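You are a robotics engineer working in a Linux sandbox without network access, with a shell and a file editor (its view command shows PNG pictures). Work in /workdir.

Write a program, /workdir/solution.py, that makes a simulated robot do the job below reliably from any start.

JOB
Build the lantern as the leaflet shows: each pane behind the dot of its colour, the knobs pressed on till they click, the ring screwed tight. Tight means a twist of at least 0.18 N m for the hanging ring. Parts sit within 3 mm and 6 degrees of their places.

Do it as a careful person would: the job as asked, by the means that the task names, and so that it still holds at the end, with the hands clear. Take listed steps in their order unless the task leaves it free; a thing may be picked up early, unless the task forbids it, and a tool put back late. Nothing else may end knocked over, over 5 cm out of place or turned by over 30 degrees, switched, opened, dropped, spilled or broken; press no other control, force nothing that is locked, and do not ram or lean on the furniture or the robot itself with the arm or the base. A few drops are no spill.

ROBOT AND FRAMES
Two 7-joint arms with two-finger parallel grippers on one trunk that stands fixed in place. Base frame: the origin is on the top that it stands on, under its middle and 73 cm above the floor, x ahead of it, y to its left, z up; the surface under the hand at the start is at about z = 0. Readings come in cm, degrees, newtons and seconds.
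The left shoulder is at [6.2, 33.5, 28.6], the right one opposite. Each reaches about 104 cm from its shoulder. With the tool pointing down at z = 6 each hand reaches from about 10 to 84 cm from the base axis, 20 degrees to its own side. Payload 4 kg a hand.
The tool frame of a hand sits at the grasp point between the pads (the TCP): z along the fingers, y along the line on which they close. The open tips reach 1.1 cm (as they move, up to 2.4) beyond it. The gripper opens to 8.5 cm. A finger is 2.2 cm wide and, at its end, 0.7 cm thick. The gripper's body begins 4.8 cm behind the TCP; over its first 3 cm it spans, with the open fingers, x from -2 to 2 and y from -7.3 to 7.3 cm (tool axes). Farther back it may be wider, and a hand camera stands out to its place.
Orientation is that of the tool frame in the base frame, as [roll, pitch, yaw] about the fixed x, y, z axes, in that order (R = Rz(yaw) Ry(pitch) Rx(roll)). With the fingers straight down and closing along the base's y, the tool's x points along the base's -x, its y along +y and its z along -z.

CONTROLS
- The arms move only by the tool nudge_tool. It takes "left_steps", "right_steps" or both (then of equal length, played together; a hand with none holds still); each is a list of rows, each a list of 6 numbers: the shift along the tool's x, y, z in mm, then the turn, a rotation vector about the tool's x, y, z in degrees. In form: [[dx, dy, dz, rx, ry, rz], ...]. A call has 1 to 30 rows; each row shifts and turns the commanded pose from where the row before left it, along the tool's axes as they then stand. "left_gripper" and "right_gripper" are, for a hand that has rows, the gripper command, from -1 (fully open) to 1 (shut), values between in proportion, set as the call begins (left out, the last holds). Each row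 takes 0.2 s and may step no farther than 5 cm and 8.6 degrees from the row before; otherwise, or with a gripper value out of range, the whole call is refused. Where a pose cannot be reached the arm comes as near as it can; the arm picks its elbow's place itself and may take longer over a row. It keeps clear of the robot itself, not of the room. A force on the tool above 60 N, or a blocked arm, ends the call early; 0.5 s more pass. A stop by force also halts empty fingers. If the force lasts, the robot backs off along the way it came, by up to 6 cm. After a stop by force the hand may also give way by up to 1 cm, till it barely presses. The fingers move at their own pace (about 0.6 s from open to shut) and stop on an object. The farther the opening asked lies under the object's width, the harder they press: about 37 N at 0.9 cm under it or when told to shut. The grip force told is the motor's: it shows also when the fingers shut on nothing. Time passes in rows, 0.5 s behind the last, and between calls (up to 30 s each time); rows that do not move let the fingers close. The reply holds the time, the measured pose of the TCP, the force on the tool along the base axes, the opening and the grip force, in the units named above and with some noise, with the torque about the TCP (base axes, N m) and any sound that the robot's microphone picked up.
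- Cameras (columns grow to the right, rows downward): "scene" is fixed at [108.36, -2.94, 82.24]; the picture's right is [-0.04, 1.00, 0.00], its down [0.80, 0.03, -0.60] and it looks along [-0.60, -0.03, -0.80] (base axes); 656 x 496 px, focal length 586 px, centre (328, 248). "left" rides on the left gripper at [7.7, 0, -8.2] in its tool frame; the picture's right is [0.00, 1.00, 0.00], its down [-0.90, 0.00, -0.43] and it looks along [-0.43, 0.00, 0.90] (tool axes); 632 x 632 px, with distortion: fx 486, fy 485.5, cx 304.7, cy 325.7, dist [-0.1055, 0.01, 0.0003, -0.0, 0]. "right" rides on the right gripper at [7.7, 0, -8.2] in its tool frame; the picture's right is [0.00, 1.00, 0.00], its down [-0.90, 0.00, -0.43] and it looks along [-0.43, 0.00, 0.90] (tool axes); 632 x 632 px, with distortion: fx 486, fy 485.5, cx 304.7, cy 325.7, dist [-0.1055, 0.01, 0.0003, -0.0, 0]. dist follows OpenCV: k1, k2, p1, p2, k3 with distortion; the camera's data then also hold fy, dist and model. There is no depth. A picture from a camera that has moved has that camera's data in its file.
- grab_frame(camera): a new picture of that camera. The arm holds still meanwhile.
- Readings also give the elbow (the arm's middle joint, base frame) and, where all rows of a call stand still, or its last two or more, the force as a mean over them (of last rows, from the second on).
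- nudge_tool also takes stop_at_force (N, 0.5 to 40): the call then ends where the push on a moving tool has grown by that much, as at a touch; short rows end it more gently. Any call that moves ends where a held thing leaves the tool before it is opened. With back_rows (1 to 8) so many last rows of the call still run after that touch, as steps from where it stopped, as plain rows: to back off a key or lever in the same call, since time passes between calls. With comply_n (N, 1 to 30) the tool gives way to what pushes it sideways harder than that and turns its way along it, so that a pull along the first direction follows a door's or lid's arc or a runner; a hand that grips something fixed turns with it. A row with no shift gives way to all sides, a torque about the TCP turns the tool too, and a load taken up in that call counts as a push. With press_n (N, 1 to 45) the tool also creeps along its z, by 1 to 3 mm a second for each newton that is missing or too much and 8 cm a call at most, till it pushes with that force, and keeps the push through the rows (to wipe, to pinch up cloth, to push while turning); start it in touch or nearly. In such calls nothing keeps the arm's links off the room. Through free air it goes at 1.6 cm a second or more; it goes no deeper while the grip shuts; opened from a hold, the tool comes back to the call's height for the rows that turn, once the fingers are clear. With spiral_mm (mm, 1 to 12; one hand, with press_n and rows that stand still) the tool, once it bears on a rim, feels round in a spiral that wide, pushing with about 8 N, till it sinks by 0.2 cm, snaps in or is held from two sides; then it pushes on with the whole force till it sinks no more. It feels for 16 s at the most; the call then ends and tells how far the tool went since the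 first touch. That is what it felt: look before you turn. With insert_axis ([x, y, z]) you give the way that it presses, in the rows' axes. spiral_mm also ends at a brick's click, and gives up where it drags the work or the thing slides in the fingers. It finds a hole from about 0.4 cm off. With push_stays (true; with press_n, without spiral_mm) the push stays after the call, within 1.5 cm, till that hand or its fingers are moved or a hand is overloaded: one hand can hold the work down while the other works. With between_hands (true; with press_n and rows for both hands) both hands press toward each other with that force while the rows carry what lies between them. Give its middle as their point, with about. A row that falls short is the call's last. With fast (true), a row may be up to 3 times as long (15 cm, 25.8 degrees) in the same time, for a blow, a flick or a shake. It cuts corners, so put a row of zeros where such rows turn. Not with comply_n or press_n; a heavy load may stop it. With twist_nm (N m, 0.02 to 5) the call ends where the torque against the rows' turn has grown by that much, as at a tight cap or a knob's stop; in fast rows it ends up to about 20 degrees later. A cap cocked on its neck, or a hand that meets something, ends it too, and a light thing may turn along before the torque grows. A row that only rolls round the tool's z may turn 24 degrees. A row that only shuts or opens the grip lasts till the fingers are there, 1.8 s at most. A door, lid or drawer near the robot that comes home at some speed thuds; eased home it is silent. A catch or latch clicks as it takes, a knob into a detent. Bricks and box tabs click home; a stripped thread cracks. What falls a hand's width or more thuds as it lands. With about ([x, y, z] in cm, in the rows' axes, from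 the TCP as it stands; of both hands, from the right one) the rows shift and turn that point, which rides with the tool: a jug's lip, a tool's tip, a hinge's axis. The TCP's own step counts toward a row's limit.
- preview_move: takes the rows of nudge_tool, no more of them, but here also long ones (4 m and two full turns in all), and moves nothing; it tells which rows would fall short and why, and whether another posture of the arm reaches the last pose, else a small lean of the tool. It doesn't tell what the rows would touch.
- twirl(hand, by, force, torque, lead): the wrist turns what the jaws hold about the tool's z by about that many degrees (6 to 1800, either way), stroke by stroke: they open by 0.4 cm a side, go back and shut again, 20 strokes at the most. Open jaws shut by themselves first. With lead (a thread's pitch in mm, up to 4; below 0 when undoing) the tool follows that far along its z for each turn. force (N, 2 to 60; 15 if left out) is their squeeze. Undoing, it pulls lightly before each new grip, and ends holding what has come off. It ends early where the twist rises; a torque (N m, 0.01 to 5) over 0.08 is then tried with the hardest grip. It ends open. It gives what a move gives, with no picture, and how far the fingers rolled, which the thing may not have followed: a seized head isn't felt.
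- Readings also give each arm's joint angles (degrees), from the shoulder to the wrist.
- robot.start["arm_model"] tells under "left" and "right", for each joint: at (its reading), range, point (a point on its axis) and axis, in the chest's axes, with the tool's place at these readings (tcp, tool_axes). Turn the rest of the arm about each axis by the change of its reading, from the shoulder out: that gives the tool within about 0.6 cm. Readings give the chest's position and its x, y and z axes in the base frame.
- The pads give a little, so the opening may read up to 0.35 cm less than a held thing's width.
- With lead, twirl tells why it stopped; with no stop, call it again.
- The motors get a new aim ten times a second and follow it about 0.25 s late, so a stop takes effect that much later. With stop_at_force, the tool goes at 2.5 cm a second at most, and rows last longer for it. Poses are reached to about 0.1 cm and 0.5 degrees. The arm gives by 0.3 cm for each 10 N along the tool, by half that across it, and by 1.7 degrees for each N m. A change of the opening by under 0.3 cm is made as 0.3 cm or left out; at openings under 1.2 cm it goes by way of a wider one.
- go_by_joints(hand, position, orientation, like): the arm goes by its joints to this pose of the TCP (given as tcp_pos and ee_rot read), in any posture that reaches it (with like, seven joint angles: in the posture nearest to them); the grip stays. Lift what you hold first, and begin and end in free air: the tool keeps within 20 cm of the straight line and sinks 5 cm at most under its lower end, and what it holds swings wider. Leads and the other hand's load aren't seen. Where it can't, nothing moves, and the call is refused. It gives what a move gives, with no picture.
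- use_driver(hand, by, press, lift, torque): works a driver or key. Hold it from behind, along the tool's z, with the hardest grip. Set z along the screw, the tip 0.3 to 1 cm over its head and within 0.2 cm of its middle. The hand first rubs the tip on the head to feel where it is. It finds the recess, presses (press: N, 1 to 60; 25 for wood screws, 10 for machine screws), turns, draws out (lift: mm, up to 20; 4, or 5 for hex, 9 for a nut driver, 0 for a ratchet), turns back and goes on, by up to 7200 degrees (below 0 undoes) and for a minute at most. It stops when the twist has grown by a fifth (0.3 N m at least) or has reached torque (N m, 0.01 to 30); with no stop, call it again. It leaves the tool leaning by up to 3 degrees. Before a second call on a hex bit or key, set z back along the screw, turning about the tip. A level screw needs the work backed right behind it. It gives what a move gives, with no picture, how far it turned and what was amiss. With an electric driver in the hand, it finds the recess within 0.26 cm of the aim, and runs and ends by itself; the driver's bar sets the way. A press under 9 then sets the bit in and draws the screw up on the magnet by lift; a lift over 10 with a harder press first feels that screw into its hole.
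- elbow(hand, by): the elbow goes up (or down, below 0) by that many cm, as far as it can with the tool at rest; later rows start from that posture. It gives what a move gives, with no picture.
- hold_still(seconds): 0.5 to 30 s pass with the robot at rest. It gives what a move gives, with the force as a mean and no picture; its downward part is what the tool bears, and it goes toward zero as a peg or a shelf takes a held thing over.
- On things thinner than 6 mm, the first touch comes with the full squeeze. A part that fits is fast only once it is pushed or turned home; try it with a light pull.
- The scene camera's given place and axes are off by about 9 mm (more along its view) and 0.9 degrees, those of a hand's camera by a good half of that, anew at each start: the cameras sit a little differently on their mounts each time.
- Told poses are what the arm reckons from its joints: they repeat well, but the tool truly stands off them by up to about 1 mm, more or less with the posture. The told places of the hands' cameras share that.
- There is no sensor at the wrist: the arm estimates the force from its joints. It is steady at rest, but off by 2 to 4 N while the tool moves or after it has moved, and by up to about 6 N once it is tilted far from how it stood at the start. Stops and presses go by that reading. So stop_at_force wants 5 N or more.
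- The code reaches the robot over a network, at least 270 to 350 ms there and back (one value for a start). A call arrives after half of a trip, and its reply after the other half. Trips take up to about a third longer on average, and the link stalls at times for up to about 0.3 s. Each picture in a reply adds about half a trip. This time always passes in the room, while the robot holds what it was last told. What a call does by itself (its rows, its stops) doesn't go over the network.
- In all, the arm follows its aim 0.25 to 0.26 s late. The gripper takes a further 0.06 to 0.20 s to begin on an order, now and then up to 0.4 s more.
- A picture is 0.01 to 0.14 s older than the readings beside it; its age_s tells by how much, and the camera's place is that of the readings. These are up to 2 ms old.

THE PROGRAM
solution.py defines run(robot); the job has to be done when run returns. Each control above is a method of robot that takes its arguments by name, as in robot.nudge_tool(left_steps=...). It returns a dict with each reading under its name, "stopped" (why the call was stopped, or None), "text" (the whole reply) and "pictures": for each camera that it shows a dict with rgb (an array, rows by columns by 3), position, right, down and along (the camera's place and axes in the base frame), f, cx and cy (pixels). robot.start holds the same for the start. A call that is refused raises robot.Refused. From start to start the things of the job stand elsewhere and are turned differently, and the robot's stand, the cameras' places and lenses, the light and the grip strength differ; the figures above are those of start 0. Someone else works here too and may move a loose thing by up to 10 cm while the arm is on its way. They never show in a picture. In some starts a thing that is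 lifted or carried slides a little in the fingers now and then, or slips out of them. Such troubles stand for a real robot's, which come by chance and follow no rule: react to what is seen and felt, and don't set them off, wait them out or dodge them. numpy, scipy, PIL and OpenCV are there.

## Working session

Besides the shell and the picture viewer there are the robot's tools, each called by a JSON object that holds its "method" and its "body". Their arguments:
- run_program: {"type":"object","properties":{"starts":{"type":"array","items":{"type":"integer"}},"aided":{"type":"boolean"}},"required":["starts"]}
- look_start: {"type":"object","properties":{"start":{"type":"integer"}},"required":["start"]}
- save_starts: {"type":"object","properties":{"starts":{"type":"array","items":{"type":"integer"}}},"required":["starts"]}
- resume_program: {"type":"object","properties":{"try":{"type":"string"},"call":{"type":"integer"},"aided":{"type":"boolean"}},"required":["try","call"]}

Start 0 reads:
time_s: 0.0
left_tcp_pos: [45.51, 6.6, 37.25]
left_ee_rot: [180.0, 0.0, 180.0]
left_ft_force: [-0.1, 0.0, 0.0]
left_wrist_torque: [0.0, -0.02, 0.0]
left_grip_width: 8.53
left_grasp_force: 0.0
left_joint angles: [26.6, 23.1, -11.6, 65.9, 4.5, 91.4, 142.8]
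left_elbow: [20.86, 26.2, 67.31]
right_tcp_pos: [40.53, -21.78, 36.02]
right_ee_rot: [179.9, 0.0, 179.9]
right_ft_force: [0.0, 0.0, 0.0]
right_wrist_torque: [0.0, 0.0, 0.0]
right_grip_width: 8.53
right_grasp_force: 0.1
right_joint angles: [-35.2, 18.3, -71.6, 87.8, 17.3, 86.4, 143.3]
right_elbow: [15.79, -41.1, 68.72]
chest position: [-0.01, -0.0, 28.57]
chest axes: [[1.0, 0.0, 0.0], [0.0, 1.0, 0.0], [0.0, 0.0, 1.0]]
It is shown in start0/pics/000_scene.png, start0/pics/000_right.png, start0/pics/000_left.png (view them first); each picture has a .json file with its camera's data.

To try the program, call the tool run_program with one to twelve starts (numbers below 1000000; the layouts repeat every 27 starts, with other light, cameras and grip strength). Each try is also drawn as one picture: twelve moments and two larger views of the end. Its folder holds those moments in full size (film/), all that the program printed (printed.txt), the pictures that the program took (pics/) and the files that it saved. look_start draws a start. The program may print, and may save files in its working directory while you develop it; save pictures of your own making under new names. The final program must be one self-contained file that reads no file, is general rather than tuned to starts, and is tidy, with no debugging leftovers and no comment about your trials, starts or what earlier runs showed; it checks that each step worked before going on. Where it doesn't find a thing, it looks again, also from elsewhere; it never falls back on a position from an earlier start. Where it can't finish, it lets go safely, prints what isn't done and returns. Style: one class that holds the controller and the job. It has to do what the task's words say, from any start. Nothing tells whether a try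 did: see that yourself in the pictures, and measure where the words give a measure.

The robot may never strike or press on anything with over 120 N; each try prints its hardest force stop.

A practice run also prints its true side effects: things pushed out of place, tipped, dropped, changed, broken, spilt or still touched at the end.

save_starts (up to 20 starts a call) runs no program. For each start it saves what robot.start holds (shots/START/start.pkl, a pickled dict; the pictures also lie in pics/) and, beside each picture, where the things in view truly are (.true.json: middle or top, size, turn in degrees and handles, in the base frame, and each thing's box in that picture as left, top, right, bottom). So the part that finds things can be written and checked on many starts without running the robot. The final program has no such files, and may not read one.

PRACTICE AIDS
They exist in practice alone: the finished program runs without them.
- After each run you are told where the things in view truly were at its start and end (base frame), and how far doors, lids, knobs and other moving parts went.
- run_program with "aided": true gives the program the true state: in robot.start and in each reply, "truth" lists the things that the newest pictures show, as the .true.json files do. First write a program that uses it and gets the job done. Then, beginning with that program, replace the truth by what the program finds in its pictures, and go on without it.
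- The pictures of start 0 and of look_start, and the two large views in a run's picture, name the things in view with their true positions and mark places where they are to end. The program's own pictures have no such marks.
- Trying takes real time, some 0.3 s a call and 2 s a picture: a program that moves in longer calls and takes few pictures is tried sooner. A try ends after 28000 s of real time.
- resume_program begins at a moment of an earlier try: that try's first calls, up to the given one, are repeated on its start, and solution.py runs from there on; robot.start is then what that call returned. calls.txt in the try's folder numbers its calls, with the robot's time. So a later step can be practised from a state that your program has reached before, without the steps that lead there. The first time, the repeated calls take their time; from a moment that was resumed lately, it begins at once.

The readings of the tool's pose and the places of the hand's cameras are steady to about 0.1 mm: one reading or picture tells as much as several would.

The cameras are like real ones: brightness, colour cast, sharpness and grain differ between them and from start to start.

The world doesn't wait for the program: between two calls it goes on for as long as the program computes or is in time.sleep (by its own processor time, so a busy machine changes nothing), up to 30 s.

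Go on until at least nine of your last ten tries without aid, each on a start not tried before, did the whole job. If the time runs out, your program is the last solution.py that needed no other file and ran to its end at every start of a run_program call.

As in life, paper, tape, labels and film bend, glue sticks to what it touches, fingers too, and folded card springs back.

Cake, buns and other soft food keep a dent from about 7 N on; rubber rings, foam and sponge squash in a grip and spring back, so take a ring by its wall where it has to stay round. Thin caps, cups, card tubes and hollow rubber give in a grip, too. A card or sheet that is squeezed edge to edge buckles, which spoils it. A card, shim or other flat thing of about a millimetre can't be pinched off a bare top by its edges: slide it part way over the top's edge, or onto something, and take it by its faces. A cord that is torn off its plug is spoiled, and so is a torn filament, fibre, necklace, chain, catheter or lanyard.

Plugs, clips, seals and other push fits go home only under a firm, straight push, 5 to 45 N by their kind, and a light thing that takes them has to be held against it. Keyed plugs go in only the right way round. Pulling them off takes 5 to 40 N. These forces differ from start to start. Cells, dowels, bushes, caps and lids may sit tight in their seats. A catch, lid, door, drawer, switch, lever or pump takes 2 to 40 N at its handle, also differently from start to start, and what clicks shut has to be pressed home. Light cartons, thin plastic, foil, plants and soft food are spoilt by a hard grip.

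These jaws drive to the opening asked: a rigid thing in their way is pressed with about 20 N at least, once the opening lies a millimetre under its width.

```bash
cd /workdir; ls -laR . | head -50; cat start0/pics/*.json; nproc; free -g; python3 -c "import cv2, numpy, scipy; print(cv2.__version__, numpy.__version__, scipy.__version__)"; python3 --version
```

```text
.:
total 16
drwxr-xr-x  4 agent agent 4096 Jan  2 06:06 .
drwxr-xr-x 22 root  root  4096 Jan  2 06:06 ..
drwxr-xr-x  2 agent agent 4096 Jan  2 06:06 pics
drwxr-xr-x  3 agent agent 4096 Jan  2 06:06 start0

./pics:
total 8
drwxr-xr-x 2 agent agent 4096 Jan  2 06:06 .
drwxr-xr-x 4 agent agent 4096 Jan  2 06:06 ..

./start0:
total 12
drwxr-xr-x 3 agent agent 4096 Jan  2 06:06 .
drwxr-xr-x 4 agent agent 4096 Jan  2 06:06 ..
drwxr-xr-x 2 agent agent 4096 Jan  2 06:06 pics

./start0/pics:
total 1816
drwxr-xr-x 2 agent agent   4096 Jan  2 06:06 .
drwxr-xr-x 3 agent agent   4096 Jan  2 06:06 ..
-rw-r--r-- 1 agent agent    266 Jan  1  1970 000_left.json
-rw-r--r-- 1 agent agent 575124 Jan  1  1970 000_left.png
-rw-r--r-- 1 agent agent    267 Jan  1  1970 000_right.json
-rw-r--r-- 1 agent agent 640836 Jan  1  1970 000_right.png
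-rw-r--r-- 1 agent agent    196 Jan  1  1970 000_scene.json
-rw-r--r-- 1 agent agent 615041 Jan  1  1970 000_scene.png
{"position": [37.9, 6.59, 45.31], "right": [0.0003, 1.0, -0.0001], "down": [0.9025, -0.0002, 0.4308], "along": [0.4308, -0.0003, -0.9025], "f": 486.0, "cx": 304.7, "cy": 325.7, "fy": 485.5, "dist": [-0.1055, 0.01, 0.0003, -0.0, 0], "model": "radial", "age_s": 0.028}{"position": [32.85, -21.67, 44.16], "right": [0.002, 1.0, 0.0007], "down": [0.9031, -0.0021, 0.4294], "along": [0.4294, -0.0002, -0.9031], "f": 486.0, "cx": 304.7, "cy": 325.7, "fy": 485.5, "dist": [-0.1055, 0.01, 0.0003, -0.0, 0], "model": "radial", "age_s": 0.036}{"position": [108.36, -2.94, 82.24], "right": [-0.0424, 0.9991, 0.0], "down": [0.7976, 0.0338, -0.6023], "along": [-0.6017, -0.0255, -0.7983], "f": 585.9, "cx": 328.0, "cy": 248.0, "age_s": 0.027}2
               total        used        free      shared  buff/cache   available
Mem:               3           0           3           0           0           3
Swap:              0           0           0
4.12.0 2.3.5 1.16.1
Python 3.13.15
```

View /workdir/start0/pics/000_scene.png

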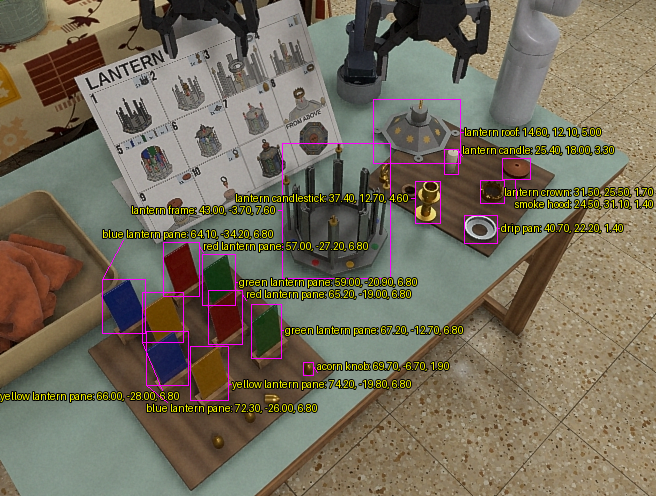

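View /workdir/start0/pics/000_left.png

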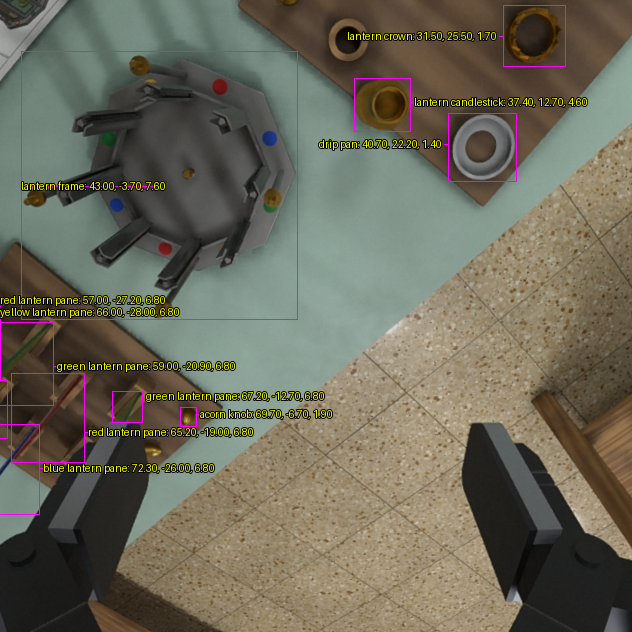

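View /workdir/start0/pics/000_right.png

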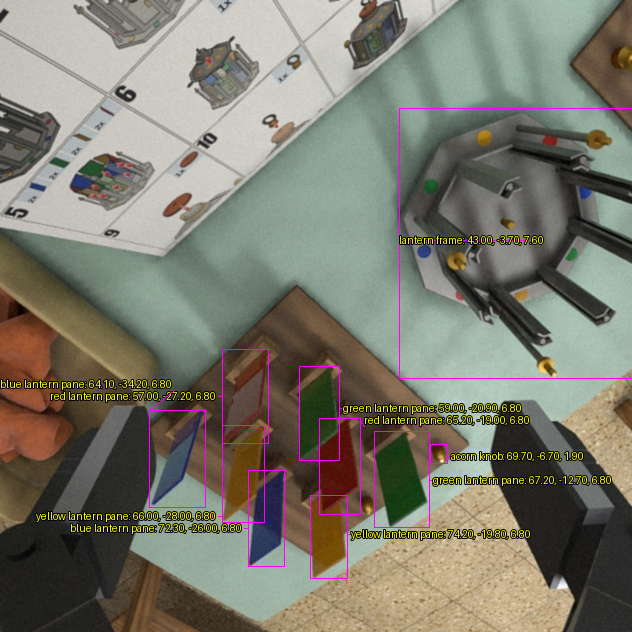

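{"method": "save_starts", "body": {"starts": [0,1,2,3,4,5,6,7,8,9,10,11,12,13,14,15,16,17,18,19]}}

```text
shots/0: start.pkl, pics/000_scene.true.json, pics/000_right.true.json, pics/000_left.true.json
shots/1: start.pkl, pics/000_scene.true.json, pics/000_right.true.json, pics/000_left.true.json
shots/2: start.pkl, pics/000_scene.true.json, pics/000_right.true.json, pics/000_left.true.json
shots/3: start.pkl, pics/000_scene.true.json, pics/000_right.true.json, pics/000_left.true.json
shots/4: start.pkl, pics/000_scene.true.json, pics/000_right.true.json, pics/000_left.true.json
shots/5: start.pkl, pics/000_scene.true.json, pics/000_right.true.json, pics/000_left.true.json
shots/6: start.pkl, pics/000_scene.true.json, pics/000_right.true.json, pics/000_left.true.json
shots/7: start.pkl, pics/000_scene.true.json, pics/000_right.true.json, pics/000_left.true.json
shots/8: start.pkl, pics/000_scene.true.json, pics/000_right.true.json, pics/000_left.true.json
shots/9: start.pkl, pics/000_scene.true.json, pics/000_right.true.json, pics/000_left.true.json
shots/10: start.pkl, pics/000_scene.true.json, pics/000_right.true.json, pics/000_left.true.json
shots/11: start.pkl, pics/000_scene.true.json, pics/000_right.true.json, pics/000_left.true.json
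shots/12: start.pkl, pics/000_scene.true.json, pics/000_right.true.json, pics/000_left.true.json
shots/13: start.pkl, pics/000_scene.true.json, pics/000_right.true.json, pics/000_left.true.json
shots/14: start.pkl, pics/000_scene.true.json, pics/000_right.true.json, pics/000_left.true.json
shots/15: start.pkl, pics/000_scene.true.json, pics/000_right.true.json, pics/000_left.true.json
shots/16: start.pkl, pics/000_scene.true.json, pics/000_right.true.json, pics/000_left.true.json
shots/17: start.pkl, pics/000_scene.true.json, pics/000_right.true.json, pics/000_left.true.json
shots/18: start.pkl, pics/000_scene.true.json, pics/000_right.true.json, pics/000_left.true.json
shots/19: start.pkl, pics/000_scene.true.json, pics/000_right.true.json, pics/000_left.true.json
```

{"method": "look_start", "body": {"start": 1}}

```text
time_s: 0.0
left_tcp_pos: [36.49, 8.99, 36.29]
left_ee_rot: [179.9, -0.1, -179.9]
left_ft_force: [0.0, 0.1, 0.0]
left_wrist_torque: [-0.05, -0.02, 0.03]
left_grip_width: 8.51
left_grasp_force: 0.0
left_joint angles: [22.9, 11.3, -19.0, 84.2, 3.7, 85.2, 138.0]
left_elbow: [13.7, 30.39, 69.9]
right_tcp_pos: [46.62, -28.06, 36.36]
right_ee_rot: [180.0, 0.2, 180.0]
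right_ft_force: [0.2, 0.0, 0.0]
right_wrist_torque: [0.03, 0.04, -0.01]
right_grip_width: 8.51
right_grasp_force: 0.0
right_joint angles: [-36.8, 25.8, -69.2, 79.7, 24.1, 90.4, 149.9]
right_elbow: [19.71, -44.4, 66.7]
chest position: [-0.0, -0.01, 28.56]
chest axes: [[1.0, 0.0, 0.0], [0.0, 1.0, 0.0], [0.0, 0.0, 1.0]]
pictures: runs/002_start1/pics/000_scene.png, runs/002_start1/pics/000_right.png, runs/002_start1/pics/000_left.png
```

```bash
cd /workdir; ls -R shots/0; cat shots/0/pics/000_scene.true.json; echo; python3 -c "
import pickle
d=pickle.load(open('shots/0/start.pkl','rb'))
for k,v in d.items():
    if k!='pictures': print(k, v)
for k,v in d['pictures'].items(): print(k, {a:(b if a!='rgb' else b.shape) for a,b in v.items()})
"
```

```text
shots/0:
pics
start.pkl

shots/0/pics:
000_left.json
000_left.png
000_left.true.json
000_right.json
000_right.png
000_right.true.json
000_scene.json
000_scene.png
000_scene.true.json
{"time_s": 0.0, "things": [{"name": "lantern frame", "centre": [43.0, -3.7, 7.6], "size": [18.8, 18.8, 15.2], "yaw": -46.0, "tilt": 0, "foot_top_z": [0.0, 15.2], "box": [282, 143, 390, 278]}, {"name": "lantern candlestick", "centre": [37.4, 12.7, 4.6], "size": [3.8, 3.8, 7.5], "yaw": -47.0, "tilt": 0, "foot_top_z": [0.8, 8.3], "box": [415, 181, 440, 223]}, {"name": "drip pan", "centre": [40.7, 22.2, 1.4], "size": [5.6, 5.6, 1.1], "yaw": 143.0, "tilt": 0, "foot_top_z": [0.8, 1.9], "box": [464, 215, 497, 243]}, {"name": "lantern candle", "centre": [25.4, 18.0, 3.3], "size": [2.0, 2.0, 5.0], "yaw": 104.0, "tilt": 0, "foot_top_z": [0.8, 5.8], "box": [444, 149, 458, 174]}, {"name": "red lantern pane", "centre": [65.2, -19.0, 6.8], "size": [4.4, 0.3, 12.0], "yaw": 135.0, "tilt": 0, "foot_top_z": [0.8, 12.8], "box": [208, 290, 242, 344]}, {"name": "yellow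 lantern pane", "centre": [66.0, -28.0, 6.8], "size": [4.4, 0.3, 12.0], "yaw": 135.0, "tilt": 0, "foot_top_z": [0.8, 12.8], "box": [142, 292, 183, 342]}, {"name": "green lantern pane", "centre": [67.2, -12.7, 6.8], "size": [4.4, 0.3, 12.0], "yaw": 135.0, "tilt": 0, "foot_top_z": [0.8, 12.8], "box": [251, 304, 281, 358]}, {"name": "blue lantern pane", "centre": [72.3, -26.0, 6.8], "size": [4.4, 0.3, 12.0], "yaw": 135.0, "tilt": 0, "foot_top_z": [0.8, 12.8], "box": [146, 331, 188, 385]}, {"name": "red lantern pane", "centre": [57.0, -27.2, 6.8], "size": [4.4, 0.3, 12.0], "yaw": 135.0, "tilt": 0, "foot_top_z": [0.8, 12.8], "box": [163, 242, 199, 296]}, {"name": "yellow lantern pane", "centre": [74.2, -19.8, 6.8], "size": [4.4, 0.3, 12.0], "yaw": 135.0, "tilt": 0, "foot_top_z": [0.8, 12.8], "box": [190, 346, 228, 400]}, {"name": "green lantern pane", "centre": [59.0, -20.9, 6.8], "size": [4.4, 0.3, 12.0], "yaw": 135.0, "tilt": 0, "foot_top_z": [0.8, 12.8], "box": [202, 254, 235, 305]}, {"name": "blue lantern pane", "centre": [64.1, -34.2, 6.8], "size": [4.4, 0.3, 12.0], "yaw": 135.0, "tilt": 0, "foot_top_z": [0.8, 12.8], "box": [102, 279, 145, 333]}, {"name": "lantern roof", "centre": [14.6, 12.1, 5.0], "size": [14.7, 14.7, 8.4], "yaw": 45.0, "tilt": 0, "foot_top_z": [0.8, 9.2], "box": [373, 99, 460, 163]}, {"name": "lantern crown", "centre": [31.5, 25.5, 1.7], "size": [4.3, 4.3, 1.7], "yaw": -137.0, "tilt": 0, "foot_top_z": [0.8, 2.5], "box": [480, 180, 504, 203]}, {"name": "smoke hood", "centre": [24.5, 31.1, 1.4], "size": [5.2, 4.9, 1.2], "yaw": -92.0, "tilt": 0, "foot_top_z": [0.8, 2.0], "box": [502, 158, 530, 179]}, {"name": "acorn knob", "centre": [69.7, -6.7, 1.9], "size": [1.5, 1.5, 2.1], "yaw": 135.0, "tilt": 0, "foot_top_z": [0.8, 2.9], "box": [303, 362, 313, 375]}]}
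stopped None
text time_s: 0.0
left_tcp_pos: [45.51, 6.6, 37.25]
left_ee_rot: [180.0, 0.0, 180.0]
left_ft_force: [-0.1, 0.0, 0.0]
left_wrist_torque: [0.0, -0.02, 0.0]
left_grip_width: 8.53
left_grasp_force: 0.0
left_joint angles: [26.6, 23.1, -11.6, 65.9, 4.5, 91.4, 142.8]
left_elbow: [20.86, 26.2, 67.31]
right_tcp_pos: [40.53, -21.78, 36.02]
right_ee_rot: [179.9, 0.0, 179.9]
right_ft_force: [0.0, 0.0, 0.0]
right_wrist_torque: [0.0, 0.0, 0.0]
right_grip_width: 8.53
right_grasp_force: 0.1
right_joint angles: [-35.2, 18.3, -71.6, 87.8, 17.3, 86.4, 143.3]
right_elbow: [15.79, -41.1, 68.72]
chest position: [-0.01, -0.0, 28.57]
chest axes: [[1.0, 0.0, 0.0], [0.0, 1.0, 0.0], [0.0, 0.0, 1.0]]
time_s 0.0
left_tcp_pos [45.51, 6.6, 37.25]
left_ee_rot [180.0, 0.0, 180.0]
left_ft_force [-0.1, 0.0, 0.0]
left_wrist_torque [0.0, -0.02, 0.0]
left_grip_width 8.53
left_grasp_force 0.0
left_joint angles [26.6, 23.1, -11.6, 65.9, 4.5, 91.4, 142.8]
left_elbow [20.86, 26.2, 67.31]
right_tcp_pos [40.53, -21.78, 36.02]
right_ee_rot [179.9, 0.0, 179.9]
right_ft_force [0.0, 0.0, 0.0]
right_wrist_torque [0.0, 0.0, 0.0]
right_grip_width 8.53
right_grasp_force 0.1
right_joint angles [-35.2, 18.3, -71.6, 87.8, 17.3, 86.4, 143.3]
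right_elbow [15.79, -41.1, 68.72]
chest position [-0.01, -0.0, 28.57]
chest axes [[1.0, 0.0, 0.0], [0.0, 1.0, 0.0], [0.0, 0.0, 1.0]]
arm_model {'left': {'at': [26.63, 23.07, -11.61, 65.87, 4.51, 91.45, 142.79], 'range': [[-175.0, 175.0], [-126.0, 126.0], [-175.0, 175.0], [2.0, 145.0], [-175.0, 175.0], [-117.0, 117.0], [-175.0, 175.0]], 'point': [[6.0, 33.0, -12.83], [6.24, 33.48, 0.0], [13.9, 30.35, 19.36], [20.88, 26.15, 38.76], [37.09, 13.05, 39.35], [45.51, 6.63, 39.63], [45.5, 6.6, 22.88]], 'axis': [[0.0, 0.0, -1.0], [0.4482, 0.8939, 0.0], [0.3503, -0.1757, 0.92], [0.6046, 0.7926, -0.0789], [0.7961, -0.6047, 0.0258], [0.6049, 0.7963, -0.0002], [0.0003, -0.0005, -1.0]], 'slides': [False, False, False, False, False, False, False], 'tcp': [45.51, 6.6, 8.68], 'tool_axes': [[-1.0, 0.0002, -0.0003], [0.0002, 1.0, -0.0005], [0.0003, -0.0005, -1.0]]}, 'right': {'at': [-35.16, 18.28, -71.61, 87.77, 17.27, 86.45, 143.27], 'range': [[-175.0, 175.0], [-126.0, 126.0], [-175.0, 175.0], [2.0, 145.0], [-175.0, 175.0], [-117.0, 117.0], [-175.0, 175.0]], 'point': [[6.0, -33.0, -12.83], [5.69, -33.44, 0.0], [10.72, -37.76, 19.98], [15.76, -41.06, 40.15], [32.09, -28.15, 39.04], [40.57, -21.83, 38.39], [40.54, -21.79, 21.64]], 'axis': [[0.0, 0.0, 1.0], [0.5758, 0.8176, 0.0], [-0.2564, 0.1806, -0.9496], [-0.5549, 0.7769, 0.2976], [-0.8008, -0.5958, 0.062], [-0.5969, 0.8024, 0.0013], [0.0008, -0.001, 1.0]], 'slides': [False, False, False, False, False, False, False], 'tcp': [40.53, -21.78, 7.44], 'tool_axes': [[-1.0, 0.0014, 0.0008], [0.0014, 1.0, 0.001], [-0.0008, 0.001, -1.0]]}}
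scene {'position': array([108.36,  -2.94,  82.24]), 'right': array([-0.0424,  0.9991,  0.    ]), 'down': array([ 0.7976,  0.0338, -0.6023]), 'along': array([-0.6017, -0.0255, -0.7983]), 'f': 585.9, 'cx': 328.0, 'cy': 248.0, 'age_s': 0.027, 'rgb': (496, 656, 3)}
right {'position': array([ 32.85, -21.67,  44.16]), 'right': array([2.e-03, 1.e+00, 7.e-04]), 'down': array([ 0.9031, -0.0021,  0.4294]), 'along': array([ 4.294e-01, -2.000e-04, -9.031e-01]), 'f': 486.0, 'cx': 304.7, 'cy': 325.7, 'fy': 485.5, 'dist': array([-0.1055,  0.01  ,  0.0003, -0.    ,  0.    ]), 'model': 'radial', 'age_s': 0.036, 'rgb': (632, 632, 3)}
left {'position': array([37.9 ,  6.59, 45.31]), 'right': array([ 3.e-04,  1.e+00, -1.e-04]), 'down': array([ 9.025e-01, -2.000e-04,  4.308e-01]), 'along': array([ 4.308e-01, -3.000e-04, -9.025e-01]), 'f': 486.0, 'cx': 304.7, 'cy': 325.7, 'fy': 485.5, 'dist': array([-0.1055,  0.01  ,  0.0003, -0.    ,  0.    ]), 'model': 'radial', 'age_s': 0.028, 'rgb': (632, 632, 3)}
```

View /workdir/runs/002_start1/pics/000_scene.png

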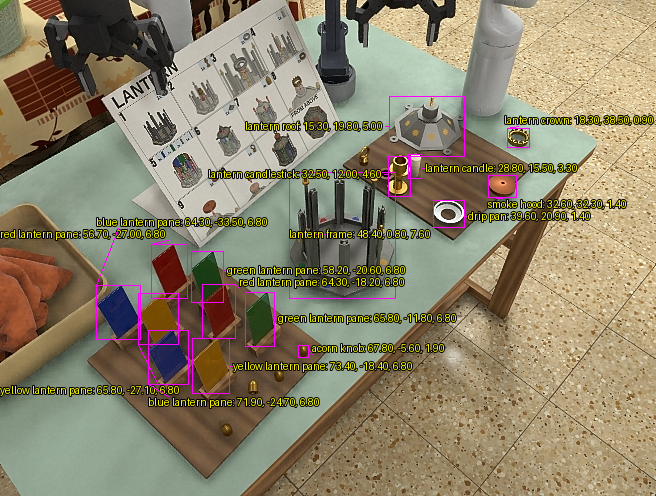

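{"method": "save_starts", "body": {"starts": [20,21,22,23,24,25,26,27,28,29,30,31,32,33,34,35,36,37,38,39]}}

```text
shots/20: start.pkl, pics/000_scene.true.json, pics/000_right.true.json, pics/000_left.true.json
shots/21: start.pkl, pics/000_scene.true.json, pics/000_right.true.json, pics/000_left.true.json
shots/22: start.pkl, pics/000_scene.true.json, pics/000_right.true.json, pics/000_left.true.json
shots/23: start.pkl, pics/000_scene.true.json, pics/000_right.true.json, pics/000_left.true.json
shots/24: start.pkl, pics/000_scene.true.json, pics/000_right.true.json, pics/000_left.true.json
shots/25: start.pkl, pics/000_scene.true.json, pics/000_right.true.json, pics/000_left.true.json
shots/26: start.pkl, pics/000_scene.true.json, pics/000_right.true.json, pics/000_left.true.json
shots/27: start.pkl, pics/000_scene.true.json, pics/000_right.true.json, pics/000_left.true.json
shots/28: start.pkl, pics/000_scene.true.json, pics/000_right.true.json, pics/000_left.true.json
shots/29: start.pkl, pics/000_scene.true.json, pics/000_right.true.json, pics/000_left.true.json
shots/30: start.pkl, pics/000_scene.true.json, pics/000_right.true.json, pics/000_left.true.json
shots/31: start.pkl, pics/000_scene.true.json, pics/000_right.true.json, pics/000_left.true.json
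shots/32: start.pkl, pics/000_scene.true.json, pics/000_right.true.json, pics/000_left.true.json
shots/33: start.pkl, pics/000_scene.true.json, pics/000_right.true.json, pics/000_left.true.json
shots/34: start.pkl, pics/000_scene.true.json, pics/000_right.true.json, pics/000_left.true.json
shots/35: start.pkl, pics/000_scene.true.json, pics/000_right.true.json, pics/000_left.true.json
shots/36: start.pkl, pics/000_scene.true.json, pics/000_right.true.json, pics/000_left.true.json
shots/37: start.pkl, pics/000_scene.true.json, pics/000_right.true.json, pics/000_left.true.json
shots/38: start.pkl, pics/000_scene.true.json, pics/000_right.true.json, pics/000_left.true.json
shots/39: start.pkl, pics/000_scene.true.json, pics/000_right.true.json, pics/000_left.true.json
```

```bash
cd /workdir; mkdir -p tmp; cat > tmp/mont.py <<'E'
import cv2,numpy as np,sys
for k in range(3):
    ims=[]
    for s in range(k*9,k*9+9):
        im=cv2.imread(f'shots/{s}/pics/000_scene.png')
        cv2.putText(im,str(s),(5,490),0,1,(0,0,255),2)
        ims.append(im)
    cv2.imwrite(f'tmp/m{k}.png',np.vstack([np.hstack(ims[i*3:i*3+3]) for i in range(3)]))
E
python3 tmp/mont.py
```

```text
(no output)
```

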